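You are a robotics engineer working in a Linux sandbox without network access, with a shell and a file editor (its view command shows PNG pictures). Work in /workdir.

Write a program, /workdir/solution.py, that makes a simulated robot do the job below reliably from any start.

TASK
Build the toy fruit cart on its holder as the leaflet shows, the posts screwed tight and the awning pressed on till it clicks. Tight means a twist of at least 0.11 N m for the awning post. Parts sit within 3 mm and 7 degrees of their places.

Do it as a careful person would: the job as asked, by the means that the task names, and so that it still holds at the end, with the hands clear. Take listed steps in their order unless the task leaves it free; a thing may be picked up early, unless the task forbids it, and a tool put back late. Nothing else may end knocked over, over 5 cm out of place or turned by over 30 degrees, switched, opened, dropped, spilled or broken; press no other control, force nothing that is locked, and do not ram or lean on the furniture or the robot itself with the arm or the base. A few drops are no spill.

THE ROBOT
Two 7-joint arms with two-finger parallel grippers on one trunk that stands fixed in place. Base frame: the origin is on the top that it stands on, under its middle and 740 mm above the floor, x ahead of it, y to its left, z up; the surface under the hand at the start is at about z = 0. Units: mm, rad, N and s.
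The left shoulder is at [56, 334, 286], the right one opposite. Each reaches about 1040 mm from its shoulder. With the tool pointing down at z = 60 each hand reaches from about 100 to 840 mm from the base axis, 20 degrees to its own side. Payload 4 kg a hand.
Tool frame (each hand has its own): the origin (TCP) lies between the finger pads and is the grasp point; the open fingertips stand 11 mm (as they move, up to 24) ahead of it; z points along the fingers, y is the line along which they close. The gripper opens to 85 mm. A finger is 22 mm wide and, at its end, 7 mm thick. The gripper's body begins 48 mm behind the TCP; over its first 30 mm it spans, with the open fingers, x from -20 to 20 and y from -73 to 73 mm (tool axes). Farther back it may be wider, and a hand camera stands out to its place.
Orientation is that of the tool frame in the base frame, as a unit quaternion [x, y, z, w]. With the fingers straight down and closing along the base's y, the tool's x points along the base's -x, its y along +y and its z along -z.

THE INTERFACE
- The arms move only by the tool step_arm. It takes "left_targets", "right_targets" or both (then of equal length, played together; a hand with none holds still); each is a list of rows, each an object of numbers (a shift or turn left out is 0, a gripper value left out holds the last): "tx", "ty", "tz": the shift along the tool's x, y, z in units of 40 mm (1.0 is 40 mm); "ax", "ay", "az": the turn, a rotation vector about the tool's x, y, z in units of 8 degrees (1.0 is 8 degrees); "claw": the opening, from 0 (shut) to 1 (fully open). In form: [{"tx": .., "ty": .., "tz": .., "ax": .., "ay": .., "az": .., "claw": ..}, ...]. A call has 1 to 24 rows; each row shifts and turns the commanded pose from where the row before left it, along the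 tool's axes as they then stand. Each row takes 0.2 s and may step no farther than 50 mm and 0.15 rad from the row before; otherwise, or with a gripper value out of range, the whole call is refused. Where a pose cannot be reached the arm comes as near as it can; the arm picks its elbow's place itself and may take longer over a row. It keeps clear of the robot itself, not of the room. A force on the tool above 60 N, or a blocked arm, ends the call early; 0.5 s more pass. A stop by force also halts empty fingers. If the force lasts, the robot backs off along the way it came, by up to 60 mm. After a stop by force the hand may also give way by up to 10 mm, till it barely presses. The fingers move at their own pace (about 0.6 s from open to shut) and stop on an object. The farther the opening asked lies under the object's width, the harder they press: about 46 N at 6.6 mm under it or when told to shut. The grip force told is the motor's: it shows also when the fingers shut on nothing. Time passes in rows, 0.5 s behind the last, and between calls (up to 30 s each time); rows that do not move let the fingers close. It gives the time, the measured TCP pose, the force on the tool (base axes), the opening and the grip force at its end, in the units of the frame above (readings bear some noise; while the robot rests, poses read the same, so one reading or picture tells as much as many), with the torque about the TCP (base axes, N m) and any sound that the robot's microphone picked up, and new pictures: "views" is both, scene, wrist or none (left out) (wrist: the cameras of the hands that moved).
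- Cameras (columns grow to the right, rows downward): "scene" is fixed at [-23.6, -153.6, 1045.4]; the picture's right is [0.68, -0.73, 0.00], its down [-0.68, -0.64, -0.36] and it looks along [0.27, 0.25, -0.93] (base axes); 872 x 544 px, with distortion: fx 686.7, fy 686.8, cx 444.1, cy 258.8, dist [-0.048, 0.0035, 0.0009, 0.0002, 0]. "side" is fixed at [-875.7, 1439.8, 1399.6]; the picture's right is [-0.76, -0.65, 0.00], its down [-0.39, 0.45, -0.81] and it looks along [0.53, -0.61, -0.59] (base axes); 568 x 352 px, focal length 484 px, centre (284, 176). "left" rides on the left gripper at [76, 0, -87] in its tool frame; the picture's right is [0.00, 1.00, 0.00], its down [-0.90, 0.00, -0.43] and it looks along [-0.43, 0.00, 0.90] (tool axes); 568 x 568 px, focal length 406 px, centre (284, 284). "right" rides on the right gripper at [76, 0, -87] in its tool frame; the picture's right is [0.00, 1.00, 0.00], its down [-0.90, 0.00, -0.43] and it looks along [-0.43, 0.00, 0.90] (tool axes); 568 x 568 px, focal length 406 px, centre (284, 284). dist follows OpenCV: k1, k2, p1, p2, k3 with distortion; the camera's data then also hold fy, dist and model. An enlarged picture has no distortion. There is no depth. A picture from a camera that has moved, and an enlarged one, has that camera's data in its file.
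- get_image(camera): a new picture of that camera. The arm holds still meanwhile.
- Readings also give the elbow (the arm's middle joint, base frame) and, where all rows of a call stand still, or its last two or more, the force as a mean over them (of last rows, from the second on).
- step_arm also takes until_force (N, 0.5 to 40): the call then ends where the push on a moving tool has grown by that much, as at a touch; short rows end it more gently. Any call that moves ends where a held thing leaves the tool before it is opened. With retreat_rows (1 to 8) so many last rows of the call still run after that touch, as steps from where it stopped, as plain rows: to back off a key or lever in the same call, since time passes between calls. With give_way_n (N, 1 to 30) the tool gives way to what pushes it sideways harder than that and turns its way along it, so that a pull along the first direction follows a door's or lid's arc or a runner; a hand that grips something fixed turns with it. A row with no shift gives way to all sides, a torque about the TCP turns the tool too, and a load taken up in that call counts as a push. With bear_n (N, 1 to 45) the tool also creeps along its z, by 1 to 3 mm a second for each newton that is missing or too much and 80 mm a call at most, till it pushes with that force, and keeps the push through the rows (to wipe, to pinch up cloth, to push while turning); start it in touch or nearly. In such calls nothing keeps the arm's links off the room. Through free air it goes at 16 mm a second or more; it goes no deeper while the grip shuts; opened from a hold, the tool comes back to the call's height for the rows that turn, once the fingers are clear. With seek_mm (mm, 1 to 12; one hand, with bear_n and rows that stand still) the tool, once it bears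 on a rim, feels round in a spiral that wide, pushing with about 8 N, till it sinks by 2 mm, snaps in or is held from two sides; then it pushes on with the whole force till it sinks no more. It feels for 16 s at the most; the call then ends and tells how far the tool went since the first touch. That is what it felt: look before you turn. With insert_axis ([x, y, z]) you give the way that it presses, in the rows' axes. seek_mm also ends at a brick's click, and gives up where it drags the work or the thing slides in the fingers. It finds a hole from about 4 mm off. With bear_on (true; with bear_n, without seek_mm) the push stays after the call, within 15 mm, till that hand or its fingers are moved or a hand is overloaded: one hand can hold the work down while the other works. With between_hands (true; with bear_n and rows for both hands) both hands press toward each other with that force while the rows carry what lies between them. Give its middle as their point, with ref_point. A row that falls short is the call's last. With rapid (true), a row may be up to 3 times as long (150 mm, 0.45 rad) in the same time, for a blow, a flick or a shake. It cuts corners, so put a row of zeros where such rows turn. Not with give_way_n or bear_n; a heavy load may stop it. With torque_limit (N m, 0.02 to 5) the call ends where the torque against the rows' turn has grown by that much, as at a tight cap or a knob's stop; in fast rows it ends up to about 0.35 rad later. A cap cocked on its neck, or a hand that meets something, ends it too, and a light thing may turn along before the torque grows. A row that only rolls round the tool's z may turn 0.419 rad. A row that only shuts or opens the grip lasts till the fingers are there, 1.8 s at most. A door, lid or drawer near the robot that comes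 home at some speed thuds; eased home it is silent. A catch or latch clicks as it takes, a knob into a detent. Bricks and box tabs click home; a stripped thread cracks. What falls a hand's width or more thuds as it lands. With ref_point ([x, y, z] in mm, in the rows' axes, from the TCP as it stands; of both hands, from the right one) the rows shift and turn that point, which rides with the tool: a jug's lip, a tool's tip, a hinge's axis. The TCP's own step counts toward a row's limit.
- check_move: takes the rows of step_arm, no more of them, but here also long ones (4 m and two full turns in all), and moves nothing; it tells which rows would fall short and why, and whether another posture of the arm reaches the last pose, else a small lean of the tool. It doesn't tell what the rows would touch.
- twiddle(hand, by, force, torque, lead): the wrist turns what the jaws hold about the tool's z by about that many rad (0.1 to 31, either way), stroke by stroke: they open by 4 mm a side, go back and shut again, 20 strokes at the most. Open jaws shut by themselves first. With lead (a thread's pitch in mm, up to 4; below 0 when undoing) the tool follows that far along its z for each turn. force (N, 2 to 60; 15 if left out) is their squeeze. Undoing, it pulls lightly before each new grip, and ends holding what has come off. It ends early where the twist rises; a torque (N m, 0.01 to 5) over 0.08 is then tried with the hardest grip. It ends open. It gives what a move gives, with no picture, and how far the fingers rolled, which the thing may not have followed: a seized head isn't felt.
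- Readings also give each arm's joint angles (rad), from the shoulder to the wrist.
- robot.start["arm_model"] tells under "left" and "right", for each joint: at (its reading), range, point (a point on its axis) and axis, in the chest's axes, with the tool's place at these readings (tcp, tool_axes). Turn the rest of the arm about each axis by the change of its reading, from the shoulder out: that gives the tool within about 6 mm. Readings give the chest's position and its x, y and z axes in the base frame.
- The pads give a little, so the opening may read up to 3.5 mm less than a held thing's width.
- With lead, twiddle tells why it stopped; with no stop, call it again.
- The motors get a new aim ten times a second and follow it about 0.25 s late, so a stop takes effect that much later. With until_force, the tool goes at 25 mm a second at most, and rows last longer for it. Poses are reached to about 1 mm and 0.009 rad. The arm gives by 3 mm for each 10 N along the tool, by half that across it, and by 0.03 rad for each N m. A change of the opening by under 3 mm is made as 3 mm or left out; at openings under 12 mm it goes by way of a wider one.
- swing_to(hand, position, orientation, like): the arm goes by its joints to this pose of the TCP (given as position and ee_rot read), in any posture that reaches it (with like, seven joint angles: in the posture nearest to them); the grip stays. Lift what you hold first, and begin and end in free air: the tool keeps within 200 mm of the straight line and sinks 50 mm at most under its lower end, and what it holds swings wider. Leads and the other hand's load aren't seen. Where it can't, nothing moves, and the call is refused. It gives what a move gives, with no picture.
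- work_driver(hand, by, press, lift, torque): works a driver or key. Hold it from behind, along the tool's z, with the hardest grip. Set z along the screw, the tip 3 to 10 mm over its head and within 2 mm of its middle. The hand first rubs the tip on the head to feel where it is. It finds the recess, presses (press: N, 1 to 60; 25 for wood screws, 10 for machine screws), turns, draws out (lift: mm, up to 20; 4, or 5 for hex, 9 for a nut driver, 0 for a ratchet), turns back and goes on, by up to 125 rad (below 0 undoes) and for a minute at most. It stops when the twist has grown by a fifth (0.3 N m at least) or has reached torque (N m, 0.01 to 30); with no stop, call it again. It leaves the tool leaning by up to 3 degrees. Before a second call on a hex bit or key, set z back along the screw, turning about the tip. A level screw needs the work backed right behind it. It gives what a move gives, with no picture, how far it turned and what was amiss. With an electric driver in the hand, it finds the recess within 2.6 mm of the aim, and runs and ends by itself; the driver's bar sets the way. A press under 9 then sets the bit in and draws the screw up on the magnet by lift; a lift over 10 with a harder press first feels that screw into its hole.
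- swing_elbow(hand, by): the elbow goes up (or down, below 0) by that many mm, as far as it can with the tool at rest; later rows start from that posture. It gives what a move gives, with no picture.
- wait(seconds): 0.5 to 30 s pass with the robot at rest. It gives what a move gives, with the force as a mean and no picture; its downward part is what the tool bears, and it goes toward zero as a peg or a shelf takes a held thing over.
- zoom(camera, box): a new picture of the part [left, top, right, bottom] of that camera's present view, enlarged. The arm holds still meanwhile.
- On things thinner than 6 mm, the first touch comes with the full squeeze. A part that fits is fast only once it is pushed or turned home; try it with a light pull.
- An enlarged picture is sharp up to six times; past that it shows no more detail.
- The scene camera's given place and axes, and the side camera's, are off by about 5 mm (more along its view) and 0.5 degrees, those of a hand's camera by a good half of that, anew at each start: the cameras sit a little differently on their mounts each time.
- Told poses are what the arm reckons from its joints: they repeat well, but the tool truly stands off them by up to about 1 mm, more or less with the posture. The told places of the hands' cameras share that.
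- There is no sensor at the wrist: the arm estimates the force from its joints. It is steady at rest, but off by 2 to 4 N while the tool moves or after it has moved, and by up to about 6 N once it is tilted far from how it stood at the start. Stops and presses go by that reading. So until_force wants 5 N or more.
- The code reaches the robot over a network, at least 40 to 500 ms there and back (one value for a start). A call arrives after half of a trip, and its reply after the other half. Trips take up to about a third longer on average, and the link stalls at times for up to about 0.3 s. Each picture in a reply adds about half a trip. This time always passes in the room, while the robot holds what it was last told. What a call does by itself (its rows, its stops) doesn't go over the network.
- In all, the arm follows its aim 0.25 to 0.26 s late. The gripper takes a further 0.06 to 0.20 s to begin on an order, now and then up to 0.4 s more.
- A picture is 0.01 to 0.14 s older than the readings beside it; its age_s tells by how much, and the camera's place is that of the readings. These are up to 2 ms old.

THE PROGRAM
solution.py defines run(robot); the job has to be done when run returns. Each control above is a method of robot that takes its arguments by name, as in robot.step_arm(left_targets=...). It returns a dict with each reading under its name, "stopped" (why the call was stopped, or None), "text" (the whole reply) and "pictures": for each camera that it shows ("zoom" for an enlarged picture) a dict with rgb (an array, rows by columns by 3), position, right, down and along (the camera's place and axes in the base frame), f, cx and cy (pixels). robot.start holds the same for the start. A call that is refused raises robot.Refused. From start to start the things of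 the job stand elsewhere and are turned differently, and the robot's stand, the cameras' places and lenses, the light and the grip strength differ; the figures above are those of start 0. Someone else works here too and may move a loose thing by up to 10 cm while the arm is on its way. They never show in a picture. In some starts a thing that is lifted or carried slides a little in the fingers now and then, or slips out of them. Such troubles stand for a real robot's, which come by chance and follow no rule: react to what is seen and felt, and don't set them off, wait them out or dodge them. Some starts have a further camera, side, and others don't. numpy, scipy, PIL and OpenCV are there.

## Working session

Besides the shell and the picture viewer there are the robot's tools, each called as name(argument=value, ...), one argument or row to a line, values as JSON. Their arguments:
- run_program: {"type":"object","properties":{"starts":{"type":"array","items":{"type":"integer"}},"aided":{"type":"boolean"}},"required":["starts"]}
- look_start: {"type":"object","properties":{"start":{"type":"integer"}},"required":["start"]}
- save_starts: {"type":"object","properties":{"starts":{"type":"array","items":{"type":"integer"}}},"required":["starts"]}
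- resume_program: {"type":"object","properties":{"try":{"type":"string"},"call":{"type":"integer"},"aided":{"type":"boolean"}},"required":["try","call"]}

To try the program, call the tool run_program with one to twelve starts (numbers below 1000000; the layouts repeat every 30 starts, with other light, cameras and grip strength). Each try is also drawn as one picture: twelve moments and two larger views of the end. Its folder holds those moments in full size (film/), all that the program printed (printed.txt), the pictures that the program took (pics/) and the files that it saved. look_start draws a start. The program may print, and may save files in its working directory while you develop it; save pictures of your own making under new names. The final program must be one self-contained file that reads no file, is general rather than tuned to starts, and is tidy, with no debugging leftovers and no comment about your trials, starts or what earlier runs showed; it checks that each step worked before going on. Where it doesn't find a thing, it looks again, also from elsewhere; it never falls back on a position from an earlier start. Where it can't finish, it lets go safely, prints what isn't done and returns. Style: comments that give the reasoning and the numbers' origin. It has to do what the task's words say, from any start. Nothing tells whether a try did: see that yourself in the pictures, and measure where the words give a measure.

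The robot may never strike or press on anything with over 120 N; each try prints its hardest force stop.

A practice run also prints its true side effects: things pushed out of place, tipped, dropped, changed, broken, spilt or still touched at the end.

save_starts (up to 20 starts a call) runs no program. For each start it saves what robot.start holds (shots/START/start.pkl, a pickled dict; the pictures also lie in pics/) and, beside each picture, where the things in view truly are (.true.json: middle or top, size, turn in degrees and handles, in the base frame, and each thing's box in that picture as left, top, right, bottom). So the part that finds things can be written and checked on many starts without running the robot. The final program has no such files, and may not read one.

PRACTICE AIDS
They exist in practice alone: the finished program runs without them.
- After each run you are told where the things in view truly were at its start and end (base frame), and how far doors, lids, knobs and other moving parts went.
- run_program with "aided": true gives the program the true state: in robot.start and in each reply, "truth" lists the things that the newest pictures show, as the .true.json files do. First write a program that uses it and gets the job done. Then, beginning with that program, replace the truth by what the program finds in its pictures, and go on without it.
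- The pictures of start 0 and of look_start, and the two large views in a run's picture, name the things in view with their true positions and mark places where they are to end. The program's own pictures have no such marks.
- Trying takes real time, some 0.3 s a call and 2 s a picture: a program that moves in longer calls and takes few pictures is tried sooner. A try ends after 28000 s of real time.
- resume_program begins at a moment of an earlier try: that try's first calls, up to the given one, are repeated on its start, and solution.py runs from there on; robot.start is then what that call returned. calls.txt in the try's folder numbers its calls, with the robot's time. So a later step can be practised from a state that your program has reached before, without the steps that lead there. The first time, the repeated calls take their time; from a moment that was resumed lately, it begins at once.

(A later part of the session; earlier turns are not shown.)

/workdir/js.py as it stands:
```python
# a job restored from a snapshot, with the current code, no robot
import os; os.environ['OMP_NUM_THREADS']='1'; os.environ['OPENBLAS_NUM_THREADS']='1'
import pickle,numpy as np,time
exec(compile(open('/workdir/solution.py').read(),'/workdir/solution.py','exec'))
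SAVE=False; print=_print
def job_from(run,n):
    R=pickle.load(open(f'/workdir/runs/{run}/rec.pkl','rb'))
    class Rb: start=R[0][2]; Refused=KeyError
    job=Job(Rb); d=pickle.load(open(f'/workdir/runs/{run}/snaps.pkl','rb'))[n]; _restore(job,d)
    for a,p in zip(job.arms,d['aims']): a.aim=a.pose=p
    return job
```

```bash
cd /workdir && cat src/f_plan.py
```

```text
# ---------------------------------------------------------------- the leaflet's steps

class Step(NamedTuple):
    name: str
    place: np.ndarray   # in the cart's frame, which is that of the chassis
    entry: float        # how far above its place the part first meets the cart
    guides: tuple       # the parts that it goes into, and is aimed by
    aside: float        # how far to the side the part has to be held for these to show
    skirt: float = 0.0  # how far its rim hangs below the face that meets the cart


ON_HOLDER = shift(z=16)
STEPS = [Step("chassis", np.eye(4), 10, ("holder",), 65),
         Step("wheels", shift(-50, 0, 14), 10, ("chassis",), 0),
         Step("wheels", shift(50, 0, 14), 10, ("chassis",), 0),
         Step("handle", shift(-80, 0, 4.5), 36.5, ("chassis",), 35),
         Step("deck", shift(z=21), 20, ("chassis",), 70),
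         Step("post", shift(-80, 0, 26), 15, ("chassis", "deck"), 35),
         Step("post", shift(80, 0, 26), 15, ("chassis", "deck"), 35),
         Step("purple", shift(-44, 0, 26), 5, ("deck",), 55),
         Step("orange", shift(0, 0, 26), 5, ("deck",), 55),
         Step("green", shift(44, 0, 26), 5, ("deck",), 55),
         Step("awning", shift(z=111), 10, ("post",), 90, 14.3),
         Step("sign", shift(z=133), 14, ("awning",), 30)]

FASTENED = ("post", "awning")       # these are turned or pressed home, along the tool's own axis
LIDS = ("deck", "awning")           # these shut the earlier parts in

# Turns about the upright that leave a part as it is, where these are not 0 and 180 degrees.
SYMMETRY = {"chassis": (0,), "handle": (0,), "post": range(0, 360, 30)}

# The parts that keep some play across the cart. For each: the spot at which it is pushed, its half width there,
# and how far that spot goes for each mm that the part's middle does (the handle swings about its eye).
PLAY = {"wheels": ((0, 0, 0), 41.3, 1.0), "handle": ((-64, 0, 5.6), 22, 64 / 33)}

# The room that the finished cart takes up, down to the table.
CART_ZONE = Shape(Solid(block((-75, 75), 41, (-15, 60))), Solid(block((-158, 122), 29, (-15, 60))))


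@lru_cache(maxsize=None)
def guide_shape(names):
    """These parts of the cart as one shape in the cart's frame."""
    members = [(SHAPES[step.name], step.place) for step in STEPS if step.name in names]
    return joined(members or [(SHAPES["holder"], inv(ON_HOLDER))])


# ---------------------------------------------------------------- ways to hold the parts

class Grip(NamedTuple):
    centre: tuple       # between the faces that the pads press on, in the part's frame
    depth: float        # how far the fingertips reach beyond that
    yaw: float          # at 0 the fingers close along the part's y
    width: float
    cost: float = 0.0
    steady: bool = True     # enough to fit the part with; else it serves only to move it
    roll: float = 0.0       # at 90 the fingers close along the part's z

    @property
    def frame(self):
        return shift(*self.centre) @ turn(z=self.yaw) @ turn(x=self.roll)


# The fingertips stay above the wheels that flank the deck.
PUNNET_GRIPS = [Grip((0, 0, 12.5), 0, 0, 44), Grip((0, 0, 12.5), 2.5, 90, 40, 10, False)]

# A wheel set is best held by one wheel, as its rest flanks the sleeve. The sign is held by its
# ends, so that it faces the camera.
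GRIPS = {"chassis": [Grip((x, 0, 12), 5, 0, 58, abs(x)) for x in (0, -12, 12, -30, 30)],
         "wheels": [Grip((0, s * 36, 0), -9.5, 0, 10.2) for s in BOTH] + [Grip((0, 0, 0), 6.5, 90, 12, 10)]
         + [Grip((0, s * 36, 0), 9, 90, 50, 30) for s in BOTH],
         "handle": [Grip((x, 0, 5.6), 2.6, 0, 11, abs(x + 35)) for x in (-35, -27)]
         + [Grip((-64, 0, 5.6), 2.6, 0, 44, 25, False), Grip((0, 0, 7.4), 4.4, 0, 21.8, 35, False)],
         "deck": [Grip((x, 0, 2.1), 1.9, 0, 58, abs(x)) for x in (0, -10, 10, -25, 25, -45, 45)]
         + [Grip((x, 0, 2.1), 1.9, 0, 58, 75, False) for x in (-75, 75)],
         "post": [Grip((0, 0, 84), 12, yaw, 16) for yaw in range(0, 180, 30)]
         + [Grip((0, 0, z), depth, 0, 16, 15, False) for z in (60, 35) for depth in (12, 4)]
         + [Grip((0, 0, 8), 6, 0, 21.6, 40, False)],
         "purple": PUNNET_GRIPS, "orange": PUNNET_GRIPS, "green": PUNNET_GRIPS,
         "awning": [Grip((x, 0, 27.6), 4.6, 0, 19.8, abs(x)) for x in (0, -18, 18)],
         "sign": [Grip((0, 0, 25), 7, 90, 57.6), Grip((0, 0, 0), 7, 90, 30, 20, False)]
         + [Grip((x, 0, 20.5), 7, 0, 41.1, 10 + abs(x), False, 90) for x in (0, -10, 10)]}

# Besides upright, the ways in which a part that fell over can be laid on the table.
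ON_A_SIDE = [turn(x=90), turn(x=-90), turn(y=90), turn(y=-90)]
LYING = {"post": [turn(y=-90)], "sign": ON_A_SIDE[:2], "wheels": ON_A_SIDE[:2],
         "purple": ON_A_SIDE, "orange": ON_A_SIDE, "green": ON_A_SIDE}
HEAD_DOWN = {name: [turn(x=180)] for name in ("purple", "orange", "green")}

SLANT = 51          # degrees that the hand may lean: a part on its side is righted from +45 to -45
LEANS = [s * lean for lean in (8, 16, 24, 32, 40, 45, 49) for s in BOTH] + [0]
RELEASE = 4.0       # mm that the fingers open to let go: the cart leaves little room


class Hold(NamedTuple):
    """One way to take a thing."""
    arm: Arm
    grip: Grip
    flip: float         # 0 or 180: on which side the camera is
    lean: float         # about the fingers' closing line
    pitch: float        # the same, by as much as the part has fallen over
    opening: float

    def tool(self, pose):
        """The tool's pose for a thing at this pose.

        A leaning pad (22 wide) is raised so that its corner goes no lower on the thing, nor into the table.
        On a part that lies flat only that corner bites, and so it is brought over the grip's centre."""
        grip, lean = self.grip, math.radians(self.lean)
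        flat = tilt(pose) > 30 and carry(pose, grip.centre)[2] < 12
        tips = (pose @ grip.frame @ turn(y=self.pitch) @ shift(z=11 * abs(math.sin(lean)) - grip.depth)
                @ turn(z=self.flip) @ DOWN @ shift(8 * math.sin(2 * lean) * flat) @ turn(y=self.lean))
        lowest = tips[2, 3] - 11 * abs(tips[2, 0]) - (grip.width / 2 + 7) * abs(tips[2, 1])
        return lifted(tips, max(0.0, 0.2 - lowest)) @ shift(z=-tip_reach(grip.width))

    def look_height(self, thing, pose):
        """How far above the grasp the fingertips are 25 mm over the thing."""
        tips = carry(self.tool(pose), (0, 0, tip_reach(self.grip.width)))[2]
        return carry(pose, thing.shape.corners)[:, 2].max() + 25 - tips


def off_the_table(tool, opening):
    return bottom(HAND_BODY, tool) >= 10 and bottom(finger_shape(round(opening)), tool) >= -0.5


class Planner:
    """Chooses holds and paths that keep the hand clear of all that the world knows of."""

    def __init__(self, world, arms):
        self.world, self.arms = world, arms

    def reaches(self, arm, *poses):
        """Are the poses in reach? Behind a leaning hand the forearm (100 mm thick) is as low as the leaflet's top."""
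        def clear(forearm):
            return forearm is not None and all(leaflet.shape.gap(carry(inv(leaflet.pose), forearm), 70) > 60
                                               for leaflet in self.world.named("leaflet"))

        return all(clear(arm.forearm(pose)) for pose in poses)

    def room(self, arm, tool, opening, obstacles, heights):
        """The hand's least clearance at these heights above the tool's pose."""
        least = 12.0
        for height in heights:
            pose = lifted(tool, height)
            if not (self.reaches(arm, pose) and off_the_table(pose, opening)):
                return -np.inf
            least = clearance([(finger_shape(round(opening)), pose), (HAND_BODY, pose)], obstacles, least)
            if least < 0:
                break
        return least

    def holds(self, thing, pose, busy):
        """All holds in reach with their costs, the cheapest first: upright, and by the arm that is out already."""
        options = []
        for arm, grip, flip, lean in product(self.arms, GRIPS[thing.name], (0, 180), LEANS):
            up = (pose @ grip.frame)[2]
            pitch = math.degrees(math.atan2(up[0], up[2]))
            hold = Hold(arm, grip, flip, lean, pitch if abs(pitch) > 30 else 0, 0)
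            tool = hold.tool(pose)
            slant = tilt(tool @ DOWN)
            angles = arm.posture(tool) if slant < SLANT and abs(tool[2, 1]) < 0.5 else None
            if angles is not None and all(old[:4] != hold[:4] for old in thing.failures):
                cost = grip.cost + 0.6 * (abs(lean) + slant) + 40 * max(0.0, 1.0 - angles[3]) + 8 * (arm is not busy)
                for old in thing.failures:
                    cost += 10 * ((old.arm is arm) + (old.grip == grip) + (old[:3] == hold[:3]))
                options += [(cost + extra, hold._replace(opening=max(grip.width + spare, 14)))
                            for spare, extra in ((14, 0), (8, 8))]
        return sorted(options, key=lambda option: option[0])

    def room_to_take(self, thing, pose, hold):
        tool, top = hold.tool(pose), hold.look_height(thing, pose)
        own = self.room(hold.arm, tool, hold.opening, [(thing.shape, pose)], (0, top / 4))
        if own < 0:
            return own
        return self.room(hold.arm, tool, hold.opening, self.world.obstacles(hold.arm, thing), (0, top / 2, top))

    def goal_for(self, thing, hold, grip, step, cart):
        """The turn of the part on its place with which it can be fitted as it sits in the tool, or None."""
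        if tilt(grip @ DOWN) > (12 if thing.name in FASTENED else SLANT):
            return None
        obstacles, best = self.world.obstacles(hold.arm, thing), (np.inf, None)
        for yaw in SYMMETRY.get(thing.name, (0, 180)):
            pose = cart @ step.place @ turn(z=yaw) @ inv(grip)
            # The camera looks towards the tool's -x: the middle of the cart should lie that way.
            cost = (inv(pose) @ cart)[0, 3] + 0.05 * abs(hold.arm.polar(pose)[5] - 180)
            heights = 0, step.entry, step.entry + 45
            if cost < best[0] and self.room(hold.arm, pose, hold.grip.width + RELEASE, obstacles, heights) > -1:
                best = cost, turn(z=yaw)
        return best[1]

    def best_hold(self, thing, pose, busy, suits, limit=np.inf):
        """(cost, hold) of the cheapest hold under the limit that has room and for which suits(hold, grip) is true."""
        best = limit, None
        for cost, hold in self.holds(thing, pose, busy):
            if cost >= best[0]:
                break
            room = self.room_to_take(thing, pose, hold)
            cost += 5 * max(0.0, 7 - room)
            if room > 1 and cost < best[0] and suits(hold, inv(hold.tool(pose)) @ pose):
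                best = cost, hold
        return best

    def drag(self, thing):
        """(arm, tool pose, move) with which the shut fingers, set on a thing, draw it into the open; or None."""
        others = self.world.seen(thing) + self.world.walls

        def gap(move):
            return clearance([(thing.shape, move @ thing.pose)], others, 60)

        now = gap(shift())
        ways = [way for way in (carry(turn(z=bearing), (1, 0, 0)) for bearing in range(0, 360, 20))
                if gap(shift(*70 * way)) > now + 10 and all(gap(shift(*mm * way)) > now - 1 for mm in (5, 15, 30, 50))]
        moves = sorted((shift(*70 * way) for way in ways), key=gap, reverse=True)[:5]
        # Spots on its upper side, from the middle outward: drawn from there it turns least.
        eye = thing.middle + (0, 0, 1e4)
        rays = unit(np.array(sorted(product(range(-40, 41, 8), range(-40, 41, 8), [-1e4]), key=norm)))
        far = cast_all([(thing.shape, thing.pose)], eye, rays, -2)[0]
        spots = [eye + ray * (length - 2) for ray, length in zip(rays, far) if moves and length < np.inf]
        for lean, spot, yaw, arm in product((0, 20, -20, 40, -40), spots, range(0, 360, 30), self.arms):
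            tool = over(*spot, yaw) @ turn(y=lean) @ shift(11 * np.sign(lean), 0, -tip_reach(0))
            obstacles = self.world.obstacles(arm, thing)
            if self.room(arm, tool, 0, obstacles, (0, 12, 25)) > 3:
                for move in moves:
                    if all(self.room(arm, pose, 0, obstacles, (0, 25)) > 3 for pose in arm.arc(tool, move @ tool)):
                        return arm, tool, move
        return None

    def route(self, arm, goal, opening):
        """Poses that lead up, round the arm's base and down to the goal with room to spare, or None."""
        obstacles = self.world.obstacles(arm)

        def lowest(pose):
            return min(bottom(*part) for part in arm.parts(pose, opening))

        def room(pose):
            # The table counts too: the tool dips on its way from one lean to another.
            return clearance(arm.parts(pose, opening), obstacles, min(20, lowest(pose)))

        def porch(pose):
            """A pose near this one from which the hand can rise freely.

            The mast and the arms' bases overhang the table, and a wrist that leans far soon reaches its stop."""
            need = min(5, room(pose) - 2)
            tcp, lean = pose[:3, 3], unit(np.cross(pose[:3, 2], (0, 0, -1))) * tilt(pose @ DOWN)
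            sidesteps = [(0, 0)] + list(product((20, 45, 80), range(0, 360, 45)))
            for ease, (reach, bearing) in product((0, 0.5, 1), sidesteps):
                out = (shift(*tcp + carry(turn(z=bearing), (reach, 0, 0.4 * reach + 80 * ease)))
                       @ turn(*ease * lean) @ shift(*-tcp) @ pose)
                steps, shaft = arm.arc(pose, out), [arm.raised(out, z) for z in np.arange(out[2, 3] + 30, 400, 40)]
                if (self.reaches(arm, *steps, *shaft) and all(room(step) > 12 for step in shaft)
                        and all(room(step) > need for step in steps)):
                    return out
            return pose

        def cruise(start, end):
            # A load goes as low as it can, where a slip does least harm. An empty hand goes over the height of a post.
            floor = 0 if distance(start, end)[0] < 100 else 40 if arm.held else 130
            least = max(pose[2, 3] + floor - lowest(pose) for pose in (start, end))
            usual = least if arm.held and floor else max(least, start[2, 3], end[2, 3])
            levels = np.r_[np.arange(usual, least, -30), np.arange(usual, 440, 15)]
            ends = room(start) - 2, room(end) - 2
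            for margin, z in product((15, 6), sorted(levels, key=lambda z: abs(z - usual))):
                corners = [start, arm.raised(start, z), arm.raised(end, z), end]
                legs = [arm.arc(a, b) for a, b in zip(corners, corners[1:])]
                needs = min(margin, ends[0]), margin, min(margin, ends[1])
                if (self.reaches(arm, *legs[1]) and room(corners[1]) > margin
                        and all(room(pose) > need for leg, need in zip(legs, needs) for pose in leg)):
                    return corners
            return None

        def way(start, end):
            corners = cruise(start, end) or cruise(porch(start), porch(end))
            return corners and [start, *corners, end]

        def in_the_open(pose):
            return arm.from_polar(np.r_[arm.polar(arm.ready)[:5], arm.polar(pose)[5]])

        # Where the hand has no room to roll on its way, it goes out into the open for that.
        corners = way(arm.aim, goal)
        if not corners:
            out, back = way(arm.aim, in_the_open(arm.aim)), way(in_the_open(goal), goal)
            if not (out and back):
                return None
            corners = out + back
        # The arm lags behind its aim; a row at rest keeps it from cutting the corner.
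        return [pose for a, b in zip(corners, corners[1:]) if max(distance(a, b)) > 0.5
                for pose in arm.arc(a, b) + [b]] or [goal]
```

```bash
cd /workdir && cat src/d_arm.py && sed -n 1,45p src/a_base.py && cat zdev.py build.py
```

```text
# ---------------------------------------------------------------- an arm

class Trouble(Exception):
    """A step went otherwise than planned. It may be tried again."""


def camera_of(picture):
    camera = shift(*picture["position"])
    camera[:3, :3] = Rotation.from_matrix(np.c_[picture["right"], picture["down"], picture["along"]]).as_matrix()
    return camera


class Arm:
    """One arm with its hand and camera. It is always used elbow up, in the upright plane through its base."""

    def __init__(self, robot, name):
        self.robot, self.name, self.side = robot, name, 1 if name == "left" else -1
        model = robot.start["arm_model"][name]
        joints = np.array(model["point"])
        self.shoulder = np.r_[joints[0, :2], joints[1, 2]] + robot.start["chest position"]
        self.upper, self.fore = norm(joints[3] - joints[1]), norm(joints[5] - joints[3])
        self.hand = norm(model["tcp"] - joints[5])
        self.limits = np.array(model["range"])
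        self.ready = over(320, self.side * 190, 380, self.side * 90)    # in free air: the leaflet is 265 mm tall
        self.correction = np.eye(4)     # from the camera's told place to its true one
        self.held = None                # the thing in the fingers
        self.grip = None                # its pose in the tool frame
        self.held_width = 0.0
        self.read(robot.start)
        self.aim = self.pose            # where the motors' present orders take the tool, on average

    def read(self, reply):
        self.pose = shift(*reply[self.name + "_position"])
        self.pose[:3, :3] = Rotation.from_quat(reply[self.name + "_ee_rot"]).as_matrix()
        self.opening = float(reply[self.name + "_gripper_width"])
        self.elbow = np.array(reply[self.name + "_elbow"])
        self.last_joint = math.degrees(reply[self.name + "_joint angles"][6])
        if self.held:
            self.held.pose = self.pose @ self.grip
        return reply

    def parts(self, pose, opening=None):
        """(shape, pose) of all that moves with the tool."""
        fingers = finger_shape(round(float(np.clip(self.opening if opening is None else opening, 0, 85))))
        return [(fingers, pose), (HAND_BODY, pose)] + ([(self.held.shape, pose @ self.grip)] if self.held else [])

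    # -- reach

    def posture(self, pose):
        """The joint angles (rad) for a tool pose, or None where one is too near its limit."""
        wrist = pose[:3, 3] - self.hand * pose[:3, 2] - self.shoulder
        bearing = math.atan2(wrist[1], wrist[0])
        cosine = (wrist @ wrist - self.upper ** 2 - self.fore ** 2) / (2 * self.upper * self.fore)
        if not -1 < cosine < math.cos(0.36):        # an arm that is all but straight is clumsy
            return None
        elbow = math.acos(cosine)
        shoulder = (math.atan2(norm(wrist[:2]), wrist[2])
                    - math.atan2(self.fore * math.sin(elbow), self.upper + self.fore * cosine))
        forearm = turn(z=math.degrees(bearing)) @ turn(y=math.degrees(shoulder + elbow))
        swivel, bend, roll = Rotation.from_matrix(forearm[:3, :3].T @ pose[:3, :3]).as_euler("ZYZ")
        angles = np.array([-self.side * bearing, shoulder, 0, elbow, self.side * swivel, bend,
                           self.side * roll % (2 * math.pi) - math.pi])
        margin = np.array([0.1, 0.1, 0, 0.06, 0.1, 0.08, 0.14])
        inside = np.all((angles > self.limits[:, 0] + margin) & (angles < self.limits[:, 1] - margin))
        return angles if inside and bend > 0.2 and abs(swivel) < 1.5 else None

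    def forearm(self, pose):
        """Points along the forearm from the wrist to the elbow, or None for a tool pose out of reach."""
        angles = self.posture(pose)
        if angles is None:
            return None
        bearing, slope = np.degrees([-self.side * angles[0], angles[1]])
        elbow = self.shoulder + carry(turn(z=bearing) @ turn(y=slope), (0, 0, self.upper))
        return np.linspace(carry(pose, (0, 0, -self.hand)), elbow, 9)

    def polar(self, pose):
        """The wrist's bearing, radius and height from the shoulder, and the tool's lean (2) and roll.

        Straight lines in these keep the wrist off the base and the last joint off its stop."""
        wrist = pose[:3, 3] - self.hand * pose[:3, 2] - self.shoulder
        bearing = math.degrees(math.atan2(wrist[1], wrist[0]))
        local = turn(z=-bearing) @ pose
        lean = unit(np.cross((0, 0, -1), local[:3, 2])) * angle_between((0, 0, -1), local[:3, 2])
        roll = heading(turn(*-lean) @ local @ inv(DOWN)) % 360
        return np.array([bearing, norm(wrist[:2]), wrist[2], lean[0], lean[1], roll])

    def from_polar(self, polar):
        bearing, radius, height, lean_x, lean_y, roll = polar
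        return (shift(*self.shoulder) @ turn(z=bearing) @ shift(radius, 0, height) @ turn(lean_x, lean_y)
                @ turn(z=roll) @ DOWN @ shift(z=self.hand))

    def raised(self, pose, z):
        """The pose with its TCP at this height, drawn in where the arm is too short for that."""
        polar = self.polar(lifted(pose, z - pose[2, 3]))
        polar[1] = min(polar[1], math.sqrt(max((self.upper + self.fore - 17) ** 2 - polar[2] ** 2, 1)))
        return self.from_polar(polar)

    def arc(self, start, goal):
        """Poses from start to goal, round the arm's base, each a row's length from the last."""
        a, b = self.polar(start), self.polar(goal)
        coarse = [self.from_polar(a + (b - a) * share) for share in np.linspace(0, 1, 9)]
        mm, degrees = 8 * np.max([distance(p, q) for p, q in zip(coarse, coarse[1:])], 0)
        count = math.ceil(max(mm / 36, degrees / 7.5, 1e-3))
        return [self.from_polar(a + (b - a) * (k + 1) / count) for k in range(count)]

    # -- moves

    def play(self, poses, opening=None, look=False, **options):
        """Moves through the poses, a row each, or more where a row's 50 mm and 0.15 rad would not do."""
        poses = [pose for a, b in zip([self.aim] + poses, poses) for pose in between(a, b, 48, 8.4)]
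        rows = [dict(zip(("tx", "ty", "tz", "ax", "ay", "az"),
                         (untwist(inv(a) @ b) / (40, 40, 40, 8, 8, 8)).tolist()))
                for a, b in zip([self.aim] + poses, poses)]
        if opening is not None:
            rows[0]["claw"] = float(np.clip(opening / 85, 0, 1))
        if look:
            rows += [{"tx": 0.0}]       # lets the arm come to rest, as the picture is older than the readings
        while True:
            some, rows = rows[:24], rows[24:]
            reply = self.read(self.robot.step_arm(**{self.name + "_targets": some}, **options,
                                                  views="wrist" if look and not rows else "none"))
            if reply["stopped"] or not rows:
                break
        # Rows are relative, so that errors would add up. But the joints stick, which scatters each
        # single reading by 0.3 mm: after a short move only a part of the miss is believed.
        missed = reply["stopped"] or "bear_n" in options or distance(poses[-1], self.pose)[0] > 2.5
        trust = 1.0 if missed else 0.8 if distance(self.aim, poses[-1])[0] > 50 else 0.4
        self.aim = poses[-1] @ twist(trust * untwist(inv(poses[-1]) @ self.pose))
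        return reply

    def line(self, goal, step=20.0, **options):
        """Moves straight to the goal, in rows of at most `step` mm."""
        return self.play(between(self.aim, goal, step, 4), **options)

    def rise(self, by, step=20.0, **options):
        return self.line(lifted(self.aim, by), step, **options)

    def open_to(self, opening):
        return self.play([self.aim], opening)

    def order(self, control, **arguments):
        """Uses one of the robot's own moves."""
        reply = self.read(control(hand=self.name, **arguments))
        self.aim = self.pose
        return reply

    def swing(self, goal):
        """Goes by the joints, which also brings the elbow back into the arm's plane."""
        self.order(self.robot.swing_to, position=goal[:3, 3].tolist(), like=self.posture(goal).tolist(),
                   orientation=Rotation.from_matrix(goal[:3, :3]).as_quat().tolist())

    def lift_elbow(self, slack=50):
        """Rows let the elbow drift sideways and down, where it would come near the leaflet, a wall or the mast."""
        forearm = self.forearm(self.pose)
        sag = 0 if forearm is None else forearm[-1, 2] - self.elbow[2]
        if sag > slack:
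            self.order(self.robot.swing_elbow, by=float(sag))

    def unwind(self, goal, last_joint):
        """Rolls back to a pose with the fingers down, the way round that takes the last joint to where it was there."""
        rolled = self.side * (last_joint - self.last_joint)
        rolled += (heading(self.pose @ inv(goal)) - rolled + 180) % 360 - 180
        count = math.ceil(abs(rolled) / 7 + 1e-3)
        self.play([goal @ turn(z=rolled * ((k + 1) / count - 1)) for k in range(count)])
        self.lift_elbow()

    def view(self, reply=None):
        """The hand's picture from this reply, or else a new one."""
        if not reply or self.name not in (reply.get("pictures") or {}):
            reply = self.robot.get_image(camera=self.name)
        picture = reply["pictures"][self.name]
        return View(picture, camera_of(picture) @ self.correction, self.parts(self.pose)[:1])
"""Builds the toy fruit cart on its holder.

The leaflet's order is: chassis, two wheel sets, handle, deck, two posts, three punnets, awning, sign.

Every thing of the job has a model made of convex solids. A thing is found by its paints and then measured
by fitting the model's edges to a hand camera's picture. One arm works at a time while the other is parked.
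Each part is looked at before it is grasped, measured in the fingers in the same picture as the cart (so that
the errors of arm and camera cancel), lowered by touch, and measured once more after it is let go. What was
moved or dropped is searched for, set upright if need be, and taken anew.
"""

import math
from functools import cached_property, lru_cache
from itertools import cycle, islice, product
from typing import NamedTuple

import cv2
import numpy as np
from numpy.linalg import inv, norm
from scipy.spatial import ConvexHull, cKDTree
from scipy.spatial.transform import Rotation


# ---------------------------------------------------------------- poses
# A pose is a 4 x 4 matrix. Lengths are in mm, angles in degrees unless a name says otherwise.

def shift(x=0.0, y=0.0, z=0.0):
    pose = np.eye(4)
    pose[:3, 3] = x, y, z
    return pose


def turn(x=0.0, y=0.0, z=0.0):
    """The rotation with this rotation vector."""
    pose = np.eye(4)
    pose[:3, :3] = cv2.Rodrigues(np.radians([x, y, z]))[0]
    return pose


def twist(six):
    return shift(*six[:3]) @ turn(*six[3:])


def untwist(pose):
    return np.r_[pose[:3, 3], Rotation.from_matrix(pose[:3, :3]).as_rotvec(degrees=True)]
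# ======== development harness
import pickle as _pk, time as _time, traceback as _tb, os as _os
np.set_printoptions(precision=2, suppress=True, linewidth=200)
_LOG=[]; _REC=[]; _TR=[]
def log(*a):
    _LOG.append(' '.join(str(x) for x in a))
    if SAVE:
        with open('log.txt','a') as f: f.write(_LOG[-1]+'\n')
def _fmt(T): return f"[{T[0,3]:.1f} {T[1,3]:.1f} {T[2,3]:.1f} y{heading(T):.1f} t{angle_between(T[:3,2],(0,0,np.sign(T[2,2]) or 1)):.1f}]"
class _Robot:
    def __init__(s,robot,replay=None):
        s.r=robot; s.replay=list(replay[1:]) if replay else []; s.start=replay[0][2] if replay else robot.start; s.Refused=robot.Refused
        _REC.append(('start',{},{**s.start,'pictures':{}})); s.t=_time.process_time()
    def __getattr__(s,name):
        def call(**k):
            cpu=_time.process_time()-s.t
            if s.replay:
                n,_,r=s.replay.pop(0)
                if n!=name: raise RuntimeError(f'replay mismatch at {len(_REC)}: {n} vs {name}')
            elif _ARMED and name=='step_arm' and len(rows:=k.get('left_targets') or k.get('right_targets'))>=6:
                _ARMED.clear(); j=int(_RNG.integers(1,len(rows)-2)); rows=[dict(x) for x in rows[:j+2]]; w=_JOB[0].arm.held_width
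                rows[j]['claw']=min(1.0,(w+14)/85); rows+=[{'claw':0.0}]
                r=dict(s.r.step_arm(**{_JOB[0].arm.name+'_targets':rows},views='none')); r['stopped']='INJECTED: the held thing left the tool'
            else: r=getattr(s.r,name)(**k)
            _REC.append((name,k,{**r,'pictures':{c:{a:b for a,b in p.items() if a!='rgb'} for c,p in (r.get('pictures') or {}).items()}}))
            h='left' if 'left_targets' in k else 'right' if 'right_targets' in k else k.get('hand') or k.get('camera')
            o={a:b for a,b in k.items() if not a.endswith('targets') and a not in('hand','position','orientation','like') and b!='none'}
            txt=f"#{len(_REC)-1} {name} {h} n{len(k.get(str(h)+'_targets',[]))} {o or ''}"
            if f'{h}_position' in r:
                T=shift(*r[h+'_position']); T[:3,:3]=Rotation.from_quat(r[h+'_ee_rot']).as_matrix()
                extra=[l for l in r['text'].split('\n') if l.strip() and not l.startswith(('left_','right_','chest','clock','truth','head pan','left joints','right joints'))]
                txt+=f" t={r['clock']:.0f} {_fmt(T@inv(DOWN))} w{r[h+'_gripper_width']} F{np.array(r[h+'_contact_force'])} M{np.array(r[h+'_ft_torque'])} {(r['stopped'] or '').split(';')[0].replace('the force on the tool changed by as much as was asked','TOUCH')} {' | '.join(e for e in extra if not r['stopped'] or r['stopped'][:40] not in e)[:400]}"
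            log(txt+(f' cpu{cpu:.0f}' if cpu>1.5 else ''))
            s.t=_time.process_time()
            return r
        return call
_measure=measure; _FITS=[]
def measure(shape,pose,views,others,sigma,reaches,axes=None):
    f=_measure(shape,pose,views,others,sigma,reaches,axes)
    import sys
    who=sys._getframe(1).f_code.co_name
    if who not in('look_for','calibrate') and not(who=='<listcomp>' and sys._getframe(2).f_code.co_name=='calibrate'):
        n=[k for k,v in SHAPES.items() if v is shape]; A=shift(*carry(pose,shape.middle)) if axes is None else axes
        log(f"   {who} {n[0] if n else 'guide'} {_fmt(f.pose)} d{untwist(inv(A)@f.pose@inv(pose)@A)} share {f.share:.2f} score {f.score:.2f} fit{len(_FITS)}")
        _FITS.append(None if SAVE else (shape,f.pose,views,others) if KEEP is None or len(_FITS) in KEEP else None)
    return f
def _wrap(cls,name):
    f=getattr(cls,name)
    def g(self,*a,**k):
        d=[x.name+(_fmt(x.pose) if isinstance(x,Thing) else '') if hasattr(x,'name') else f'{x.arm.name} lean{x.lean} pitch{x.pitch:.0f} flip{x.flip} {x.grip[:4]} o{x.opening}' if isinstance(x,Hold) else x if isinstance(x,int) else '' for x in a]
        log(f"== {name}",*d)
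        try: return f(self,*a,**k)
        except Trouble as e:
            if not getattr(e,'told',0): log('!! TROUBLE',e); e.told=1
            if 'cannot be found' in str(e): raise RuntimeError('dev stop')
            if e.told==1:
                e.told=2; _TR.append(str(e))
                if _TR[-3:]==[str(e)]*3 and 'slipped' not in str(e): raise RuntimeError('dev stop, thrice the same')
            raise
    setattr(cls,name,g)
_stock=World.take_stock
def _take_stock(self,views):
    m=_stock(self,views); log('stock',self.low,self.high,' '.join(t.name+_fmt(t.pose) for t in self.things),'missing',m); return m
World.take_stock=_take_stock
_run=run; _print=print
def print(*a): log('PRINT',*a); (not QUIET) and _print(*a)
QUIET=True; KEEP=None; REPLAY=None; SAVE=True; SNAP=None; _SNAPS={}
def _snap(job):
    w=job.world
    return dict(clock=max(r[2].get('clock',0) for r in _REC[-3:]),things=[(t.name,t.pose.copy(),{k:v for k,v in t.__dict__.items() if k not in('name','pose','shape','failures')}) for t in w.things],low=w.low,high=w.high,cart=job.cart.copy(),arm=job.arm and job.arm.name,corr=[a.correction for a in job.arms],aims=[a.aim for a in job.arms])
def _restore(job,d):
    w=job.world
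    for n,p,e in d['things']: t=Thing(n,p); t.__dict__.update(e); w.things.append(t)
    w.fence(d['low'],d['high']); job.cart=d['cart']
    for a,c in zip(job.arms,d['corr']):
        a.correction=c
        if a.name==d['arm']: job.arm=a
_fit=Job.fit
def _fit2(self,step,*a):
    _SNAPS[len(_REC)-1+(SNAP[1] if SNAP else 0)]=dict(_snap(self),step=step); return _fit(self,step,*a)
Job.fit=_fit2
DROP=(); SEED=0; _ARMED=[]; _DONE=set(); _JOB=[]; _RNG=None
_aim=Job.aim
def _aim2(self,step,hold):
    global _RNG
    n=[i for i,x in enumerate(STEPS) if x is step][0]
    if _RNG is None: _RNG=np.random.default_rng(SEED+int(abs(self.cart[0,3])*1000)%1000)
    if n in DROP and n not in _DONE: _DONE.add(n); _ARMED.append(1); _JOB[:]=[self]
    return _aim(self,step,hold)
Job.aim=_aim2
#EXPERIMENT
for _n in ('take','move_aside','set_down','aim','insert','screw','press','fit','find_again','find_near','wriggle','draw_out','nudge','calibrate','put_down_x','inspect','stand_back'):
    if hasattr(Job,_n): _wrap(Job,_n)
def run(robot):
    replay=None
    if REPLAY:
        import sys; sys.path.insert(0,'/workdir'); import recs; replay=recs.rec(*REPLAY)
    global SNAP
    st=replay[0][2] if replay else robot.start
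    if st['clock']>0 and not SNAP:
        import glob
        best=(1e9,None)
        for p in sorted(glob.glob('/workdir/runs/*/snaps.pkl'))[::-1]:
            if p<'/workdir/runs/026': break
            for n,d in _pk.load(open(p,'rb')).items():
                e=sum(norm(a[:3,3]-st[h+'_position']) for a,h in zip(d['aims'],('left','right')))+(abs(d['clock']-st['clock'])/30 if 'clock' in d else 0.3)
                if e<best[0]: best=(e,(p.split('/')[-2],n))
        SNAP=best[1]; log('SNAP',best)
    try:
        if SNAP:
            d=_pk.load(open(f'/workdir/runs/{SNAP[0]}/snaps.pkl','rb'))[SNAP[1]]
            pass
            job=Job(_Robot(robot,replay)); _restore(job,d)
            job.work(); job.stand_back()
        else: _run(_Robot(robot,replay))
    except Exception as e:
        log(repr(e) if isinstance(e,Trouble) else _tb.format_exc()); _print('EXC',repr(e))
    finally:
        if SAVE:
            open('log.txt','w').write('\n'.join(_LOG)+'\n'); _pk.dump(_REC,open('rec.pkl','wb')); _pk.dump(_SNAPS,open('snaps.pkl','wb'))
import sys,glob
src='\n\n\n'.join(open(p).read().strip('\n') for p in sorted(glob.glob('/workdir/src/*.py')))+'\n'
if sys.argv[1:]!=['final']:
    src+='\n\n'+open('/workdir/zdev.py').read().replace('#EXPERIMENT','\n'.join(open(a).read() if a.endswith('.py') else a for a in sys.argv[1:]))
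open('/workdir/solution.py','w').write(src)
```

```bash
cd /workdir && cat ed.py && cat st.sh && ls runs | tail -5 && ls runs/058* | head -20 && cat q25.py
```

```text
def sub(p,a,b):
    p={'A':'src/a_base.py','M':'src/b_models.py','V':'src/c_vision.py','R':'src/d_arm.py','W':'src/e_world.py','P':'src/f_plan.py','J':'src/g_job.py'}.get(p,p)
    s=open(p).read(); assert s.count(a)==1,(p,a,s.count(a)); open(p,'w').write(s.replace(a,b))
#!/bin/bash
# short status of runs: st.sh 026
for d in runs/$1_*; do echo "--- $d calls $(grep -c '^#' $d/log.txt) $(grep -o '== move_aside [a-z]*' $d/log.txt | cut -c15- | tr '\n' ' ')"
awk '/^#/{n=$1} /^== insert/{k=$3;c=0;f=1;next} /^#/&&f&&/until_force/{c++} /^==|sits_right/{if(f&&c>2)print "   pecks",k,c;f=0} /TROUBLE|PRINT (Sto|The)|Traceback|Error|^== find_again|heard/{if(/heard/){h=$0;sub(/.*heard/,"heard",h);b=$0;sub(/.*bear_n.: /,"",b);print "  ",n,h,(/bear_n/?b+0:"")}else print "  ",n,substr($0,1,110)}' $d/log.txt | head -${2:-14}; done
057_start345
057_start346
057_start347
058_start342
058_start346
runs/058_start342:
calls.txt
film
film.png
log.txt
pics
printed.txt
rec.pkl
snaps.pkl
solution.py

runs/058_start346:
calls.txt
film
film.png
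log.txt
pics
printed.txt
rec.pkl
snaps.pkl
exec(open('js.py').read())
import sys,recs
A=[]
for run in sys.argv[1:]:
    R=recs.rec(run); S=pickle.load(open(f'runs/{run}/snaps.pkl','rb')); ns=[n for n in S if S[n]['step']==10]
    if not ns: continue
    n=min(ns); job=job_from(run,n); vs=[]
    for i in [i for i in range(n+1) if R[i][2].get('pictures')][-2:]:
        (c,p),=R[i][2]['pictures'].items(); arm=job.arms[c=='right']; arm.read(R[i][2]); vs.append(View(p,camera_of(p)@arm.correction,arm.parts(arm.pose)[:1]))
    holder=job.world.named('holder')[0]; base=_measure(holder.shape,holder.pose,vs,job.world.seen(holder),FIXED,(3,2,1)); job.see_cart(vs,('chassis','deck'))
    tx=round((holder.pose[0,3]+5)/50)*50-5
    row=f"{run[-3:]} holder {base.share:.2f}/{base.count} [{base.pose[0,3]:.1f} {base.pose[1,3]:.1f} {heading(base.pose):.1f}] c{(inv(base.pose)@job.cart)[1,3]:+.1f}/{heading(inv(base.pose)@job.cart):+.1f}"; a=[base.pose[0,3]-tx,heading(base.pose)+90,(inv(base.pose)@job.cart)[1,3]]
    for t in sorted([t for t in job.world.things if t.name in PLAY],key=lambda t:t.step):
        f=_measure(t.shape,t.pose,vs,job.world.seen(t),ON_CART,(4,2,1)); o=[carry(inv(fr)@f.pose,t.shape.middle)[1] for fr in (base.pose,job.cart)]; a+=o
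        row+=f" {t.name[0]} "+'/'.join(f"{x:+.1f}" for x in o)+f"({f.share:.2f})"
    print(row); A.append(a)
print(np.mean(A,0),np.std(A,0))
```

```bash
cd /workdir && cat src/e_world.py && cat src/b_models.py
```

```text
# ---------------------------------------------------------------- what is where

# The things to find, in the order of the search: how many there are, and after how many degrees each looks the same.
# Large and plain things come first, as they hide or mimic the others.
INVENTORY = {"awning": (1, 180), "chassis": (1, 180), "wheels": (2, 180), "post": (2, 15), "handle": (1, 360),
             "purple": (1, 180), "orange": (1, 180), "green": (1, 180), "deck": (1, 180), "holder": (1, 180),
             "sign": (1, 180), "carton": (1, 180), "wheel rest": (1, 180), "sign rest": (1, 180)}
SCENERY = ("carton", "sign rest", "wheel rest")

# Turns about the upright after which a thing looks nearly the same, but would not fit.
NEAR_TWINS = {"chassis": 180, "purple": 90, "orange": 90, "green": 90}


def standing(name):
    """The pose of a thing that stands the right way up at the origin; the sign stands in its rest."""
    return lifted(resting(SHAPES[name]), 4 * (name == "sign"))


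class Thing:
    def __init__(self, name, pose):
        self.name, self.shape, self.pose = name, SHAPES[name], pose
        self.step = None        # the number of the leaflet's step, once it is fitted
        self.lost = False       # it is not where `pose` says, though probably near
        self.failures = []      # the holds that came to nothing where it now lies
        self.laid_at = []       # where it was put down before; if it has to move on, that spot was no good
        self.nudges = 0         # how often it was pushed back into line on the cart

    @property
    def middle(self):
        return carry(self.pose, self.shape.middle)

    @property
    def top(self):
        return carry(self.pose, self.shape.corners)[:, 2].max()

    @property
    def on_cart(self):
        return self.step is not None

    def put(self, pose):
        """Round things look the same when rolled. Their frames are kept so that one of their grips lies level."""
        if self.name == "wheels" and abs(pose[2, 1]) < 0.9:
            pose = pose @ turn(y=math.degrees(math.atan2(pose[2, 0], pose[2, 2])))
        if self.name == "post" and tilt(pose) > 3:
            pose = pose @ turn(z=math.degrees(math.atan2(pose[2, 1], pose[2, 0])))
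        self.pose, self.lost = pose, False


class World:
    def __init__(self, arms):
        self.things, self.walls = [], []
        self.low, self.high = np.array([-100.0, -750.0]), np.array([800.0, 750.0])      # the table's corners
        self.columns = {arm: shift(*arm.shoulder[:2]) for arm in arms}

    def named(self, name):
        return [thing for thing in self.things if thing.name == name]

    def seen(self, *without):
        """(shape, pose) of what may show in a picture."""
        return ([(thing.shape, thing.pose) for thing in self.things if thing not in without and not thing.lost]
                + [(MAST, np.eye(4))] + [(COLUMN, pose) for pose in self.columns.values()])

    def obstacles(self, arm, *without):
        guards = [(COLUMN_GUARD, pose) for pose in self.columns.values()]
        parked = [(PARKED_ARM, pose) for other, pose in self.columns.items() if other is not arm]
        return self.seen(arm.held, *without) + guards + parked + self.walls

    def on_table(self, points, margin=0.0):
        return np.all((points[..., :2] > self.low + margin) & (points[..., :2] < self.high - margin), axis=-1)

    def find_table(self, views):
        """The table is the largest patch of its brown. Walls may stand right at its far edge and its ends."""
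        xs, ys = np.arange(-300, 1100, 10), np.arange(-1000, 1000, 10)
        points = np.stack(np.meshgrid(xs, ys, [0.0], indexing="ij"), -1)[:, :, 0]
        brown = np.max([view.sample(view.grid_shares @ colours_of("wood") * view.free(()), view.project(points) / 3)
                        for view in views], 0)
        brown = cv2.morphologyEx((brown > 0.6).astype(np.uint8), cv2.MORPH_OPEN, np.ones((3, 3)))
        _, labels = cv2.connectedComponents(brown)
        top = labels == np.bincount(labels[brown > 0]).argmax()
        xs, ys = xs[top.sum(1) > 0.2 * top.sum(1).max()], ys[top.sum(0) > 0.2 * top.sum(0).max()]
        self.fence(np.array([xs[0], ys[0]], float), np.array([xs[-1], ys[-1]], float))
        self.find_leaflet(views, points, brown)

    def fence(self, low, high):
        """Notes the table's corners, and takes walls to stand along its three far sides."""
        self.low, self.high = low, high
        (x0, y0), (x1, y1), up = low, high, (0, 1200)
        self.walls = [(Shape(Solid(points, "print"), spacing=400), np.eye(4))
                      for points in (block((x1, x1 + 300), (y0, y1), up), block((x0, x1), (y0 - 300, y0), up),
                                     block((x0, x1), (y1, y1 + 300), up))]

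    def find_leaflet(self, views, points, brown):
        """The leaflet is as pale as the walls. But it is a notch in the table's brown, which fringes its foot."""
        probes = np.array(list(product(range(-255, 256, 30), range(-141, 0, 30), [0])))
        under = (np.abs(probes[:, 0]) < 210) & (probes[:, 1] > -96)
        spots, options = points[self.on_table(points, 60) & (brown == 0)], []
        for yaw in range(0, 360, 5):
            cells = (spots[:, None] + carry(turn(z=yaw), probes) - points[0, 0]) / 10 + 0.5
            wood = View.sample(brown.astype(np.float32), cells[..., 1::-1])
            worth = wood[:, ~under].mean(1) - 2 * wood[:, under].mean(1)
            options.append((worth.max(), shift(*spots[worth.argmax()]) @ turn(z=yaw)))
        pose = max(options, key=lambda option: option[0])[1]
        fit = measure(SHAPES["leaflet"], pose, views, (), (20, 20, 0.01, 0.01, 0.01, 3), (35, 12, 8))
        self.things.append(Thing("leaflet", fit.pose))

    def look_for(self, name, views, count=1, without=(), near=None):
        """Poses at which the views show such a thing standing, the best first. What is known already is left out."""
        shape, others = SHAPES[name], self.seen(*without)
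        slack = max(10, shape.radius / 6)

        def allowed(points):
            close = near is None or norm(points[..., :2] - near[:2], axis=-1) < 150 + shape.radius
            return self.on_table(points) & close

        found = []
        search = Search(shape, standing(name), views, [view.free(others) for view in views])
        yaws = np.arange(0, INVENTORY[name][1], 15)
        for pose, ratings in search.best(allowed, count + 3, yaws, max(5, shape.radius / 9)):
            view = views[np.argmax(ratings / [view.mm_per_pixel(pose[:3, 3]) for view in views])]
            fit = measure(shape, pose, [view], others, (slack, slack, 0.1, 0.02, 0.02, 8), (1.8 * slack, 4, 2))
            found.append((np.sort(ratings)[-2:].mean() + fit.share, fit.pose))
        poses = []
        for worth, pose in sorted(found, key=lambda entry: -entry[0]):
            if worth > 0.8 and all(norm((pose - other)[:2, 3]) > 20 for other in poses):
                poses.append(pose)
        return poses[:count]

    def tumbled(self, thing, views):
        """A search for a thing that fell. The walls are known too, or they would pass for a pale part."""
        return Tumbled(thing.shape, views, self.seen(thing) + self.walls)

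    def take_stock(self, views):
        """Looks for all that is not known yet. Returns the names of the kit's parts that are still missing."""
        for name, (count, _) in INVENTORY.items():
            missing = count - len(self.named(name))
            for pose in self.look_for(name, views, missing) if missing else ():
                # The carton is nearly the table's colour, and must not be imagined where something else stands.
                if name != "carton" or clearance([(SHAPES[name], pose)], self.seen()) > -5:
                    self.things.append(Thing(name, pose))
        return [name for name, (count, _) in INVENTORY.items() if name not in SCENERY and len(self.named(name)) < count]
# ---------------------------------------------------------------- the kit
# Sizes were fitted to close-up pictures of the parts; as the edges are bevelled, heights come out
# up to a millimetre short. Each part's frame has x along the cart (the handle end is at -x) and
# z up from its underside; a wheel set's is in the middle of its axle.

BOTH = (-1, 1)


def holder_shape():
    return Shape(Solid(block(99.6, 21.6, (0, 4)), "grey"), Solid(block(119.6, 10.6, (0, 4)), "grey"),
                 *[Solid(block((s * 11.2, s * 36.8), 19.8, (4, 15.6)), "grey") for s in BOTH],
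                 Solid(rod(3.1, 15.6, 25, -24), "steel"), Solid(rod(2.1, 15.6, 25, 24), "steel"),
                 *[Solid(rod(4.1, 4, 6.6, s * 111.1, 1), "steel") for s in BOTH], spacing=2.5)


def chassis_shape():
    def wall(ends):
        notches = [extruded([(x - wide, 20.5), (x + wide, 20.5), (x + 4.1, low), (x - 4.1, low)], 1, ends)
                   for x in (-50, 50) for wide, low in ((5.9, 17.4), (4.1, 10.5))]
        return Solid(block(84.9, ends, (4.3, 20.5)), "blue", notches)

    return Shape(Solid(block(93.1, 29, (0, 4.3), 4.1), "blue", [rod(4.6, 0, 4.3, -24), rod(3.6, 0, 4.3, 24)]),
                 wall((25.3, 28.8)), wall((-25.3, -28.8)),
                 Solid(rod(8, 4.3, 20.8, 80), "blue"), Solid(block((-84.5, -75.5), 4.5, (4.3, 20.8)), "blue"),
                 *[Solid(rod(3.9, 20.8, 40.6, s * 80, 1), "steel") for s in BOTH], spacing=2.5)


def wheel_shape():
    def across(profile, paint, sides=24):
        return Solid(carry(turn(x=90), turned(profile, sides=sides)), paint)

    tyre = [(22.9, 31), (24.9, 33), (24.9, 39.1), (22.9, 41.1)]
    return Shape(across([(6.2, -19.3), (6.2, 19.3)], "red"), across([(2.9, -31), (2.9, 31)], "steel"),
                 *[across([(r, s * h) for r, h in tyre], "red", 36) for s in BOTH],
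                 *[across([(20.2, s * 41.1), (20.2, s * 41.3)], "spokes", 36) for s in BOTH], spacing=2)


def handle_shape():
    return Shape(Solid(block(10.9, 10.9, (0, 14.8), 4), "yellow", [block(4.9, 4.9, (0, 14.8))]),
                 Solid(block((-51.1, -10.9), 5.45, (0, 11.3)), "yellow"),
                 Solid(block((-77, -51.1), 22, (0, 11.3), 8), "yellow", [block((-70, -58), 15, (0, 11.3))]),
                 spacing=1.5)


def deck_shape():
    pockets = [block((x - 20.8, x + 20.8), 22.8, (4.2, 9)) for x in (-44, 0, 44)]
    return Shape(Solid(block(92.9, 29, (0, 4.2), 4), "white", [rod(4.6, 0, 4.2, s * 80) for s in BOTH]),
                 Solid(block(67.9, 26, (4.2, 9)), "white", pockets), spacing=2.5)


def post_shape():
    return Shape(Solid(rod(10.8, 0, 16.6), "yellow"), Solid(rod(8, 16.6, 98.8), "yellow"),
                 Solid(rod(3.8, 98.8, 108.8, 0, 0.7), "yellow"), spacing=2)


def punnet_shape(fruit):
    return Shape(Solid(block(19.9, 22, (0, 7), 1), "crate"), Solid(block(20.4, 22.4, (7, 18), 1), "crate"),
                 *[Solid(ball(8.6, (a * 9.25, b * 10, 21.5)), fruit) for a in BOTH for b in BOTH], spacing=1.5)


def awning_shape():
    solids = [Solid(block(92.9, 11.9, (14.3, 20.8)), "red", [rod(4.5, 14.3, 20.8, s * 79.9) for s in BOTH]),
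              Solid(block(34.9, 9.9, (20.8, 34.4), 3), "red", [block(15.5, 2.9, (20.8, 34.4))])]
    cuts = np.linspace(-92.9, 92.9, 10)
    for s in BOTH:
        slope = [(s * 11.9, 20.8), (s * 45, 6.8), (s * 45, 3.8), (s * 11.9, 17.8)]
        for k in range(9):
            paint = "white" if k % 2 else "red"
            solids += [Solid(extruded(slope, 0, cuts[k:k + 2]), paint),
                       Solid(block(cuts[k:k + 2], (s * 42.5, s * 45), (0, 5.8)), paint)]
    return Shape(*solids, spacing=2.5)


def sign_shape():
    return Shape(Solid(carry(turn(x=90), block(28.8, (13.9, 41.1), 2.5, 5.2)), "cream"),
                 Solid(block(15, 2.5, (0, 13.9)), "cream"), spacing=1.5)


def wheel_rest_shape():
    cheeks = [Solid(block((x - 5.3, x + 5.3), 11, (4, 30)), "tan") for x in (-48, -22.5, 22.5, 48)]
    beds = [Solid(block((x - 7.5, x + 7.5), 11, (4, 19.5)), "tan") for x in (-35.2, 35.2)]
    return Shape(Solid(block(65, 27, (0, 4), 3), "tan"), *cheeks, *beds, spacing=3)


def sign_rest_shape():
    return Shape(Solid(block(30, 22, (0, 14), 3), "tan", [block(16, 3.2, (4, 14))]), spacing=2)


def leaflet_shape():
    """The printed board, and behind it the room that its prop takes up."""
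    return Shape(Solid(extruded([(-96, 0), (-94, 0), (38, 264), (36, 265)], 0, (-210, 210)), "print"),
                 Solid(extruded([(-92, 0), (97, 0), (38, 260)], 0, (-209, 209))), spacing=8)


def carton_shape():
    return Shape(Solid(block(120, 65, (0, 110)), "card"), spacing=8)


SHAPES = {"holder": holder_shape(), "chassis": chassis_shape(), "wheels": wheel_shape(), "handle": handle_shape(),
          "deck": deck_shape(), "post": post_shape(), "awning": awning_shape(), "sign": sign_shape(),
          "purple": punnet_shape("purple"), "orange": punnet_shape("orange"), "green": punnet_shape("green"),
          "wheel rest": wheel_rest_shape(), "sign rest": sign_rest_shape(),
          "leaflet": leaflet_shape(), "carton": carton_shape()}


# ---------------------------------------------------------------- the gripper

def tip_reach(opening):
    """How far the fingertips stand ahead of the TCP: they swing on links 57 mm long."""
    return math.sqrt(57 ** 2 - (opening / 2 - 6.5) ** 2) - 33


@lru_cache(maxsize=None)
def finger_shape(opening):
    """Both fingers in the tool frame: pad, the bone behind it, and the linkage."""
    tip, half, solids = tip_reach(opening), opening / 2, []
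    for s in BOTH:
        linkage = np.r_[block(16, (s * (half + 1), s * (half + 33)), (tip - 48, tip - 37)),
                        block(20, (s * 6, s * 72), (-88, -62))]
        solids += [Solid(block(11, (s * half, s * (half + 7)), (tip - 38, tip))),
                   Solid(block(8, (s * (half + 7), s * (half + 14)), (tip - 40, tip - 6))), Solid(linkage)]
    return Shape(*solids, spacing=3)


# Palm, wrist, the box on its back, the camera with its bracket, and the wrist's own camera housing.
HAND_BODY = Shape(Solid(np.r_[block(20, 24, (-48, -50)), block(20, 42, (-75, -98))]), Solid(rod(39, -330, -98)),
                  Solid(block((-57, -30), 17, (-122, -83))), Solid(block((63, 101), 15, (-118, -83))),
                  Solid(block((35, 70), 8, (-126, -103))), Solid(block((30, 83), 46, (-175, -133))), spacing=10)

# The robot's mast: its foot, the bracket on it, and the pole that leans back.
MAST = Shape(Solid(rod(50, 0, 75)), Solid(block((-115, 62), 28, (75, 112))),
             Solid(np.r_[turned([(22, 110)], (-3, 0, 0)), turned([(22, 760)], (-155, 0, 0))]), spacing=10)

# An arm's base with its shoulder; and the upper arm, which stands upright while that arm is parked.
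COLUMN = Shape(Solid(rod(48, 0, 190), "white"),
               Solid(turned([(48, 190), (72, 240), (72, 335), (58, 400)]), "white"), spacing=10)
PARKED_ARM = Shape(Solid(rod(70, 380, 760)), spacing=15)

# The robot refuses to bring a hand within about 8 mm of that base: plans keep 12 mm off.
COLUMN_GUARD = Shape(Solid(rod(60, 0, 190)), Solid(turned([(60, 187), (84, 237), (84, 337), (70, 402)])), spacing=10)
```

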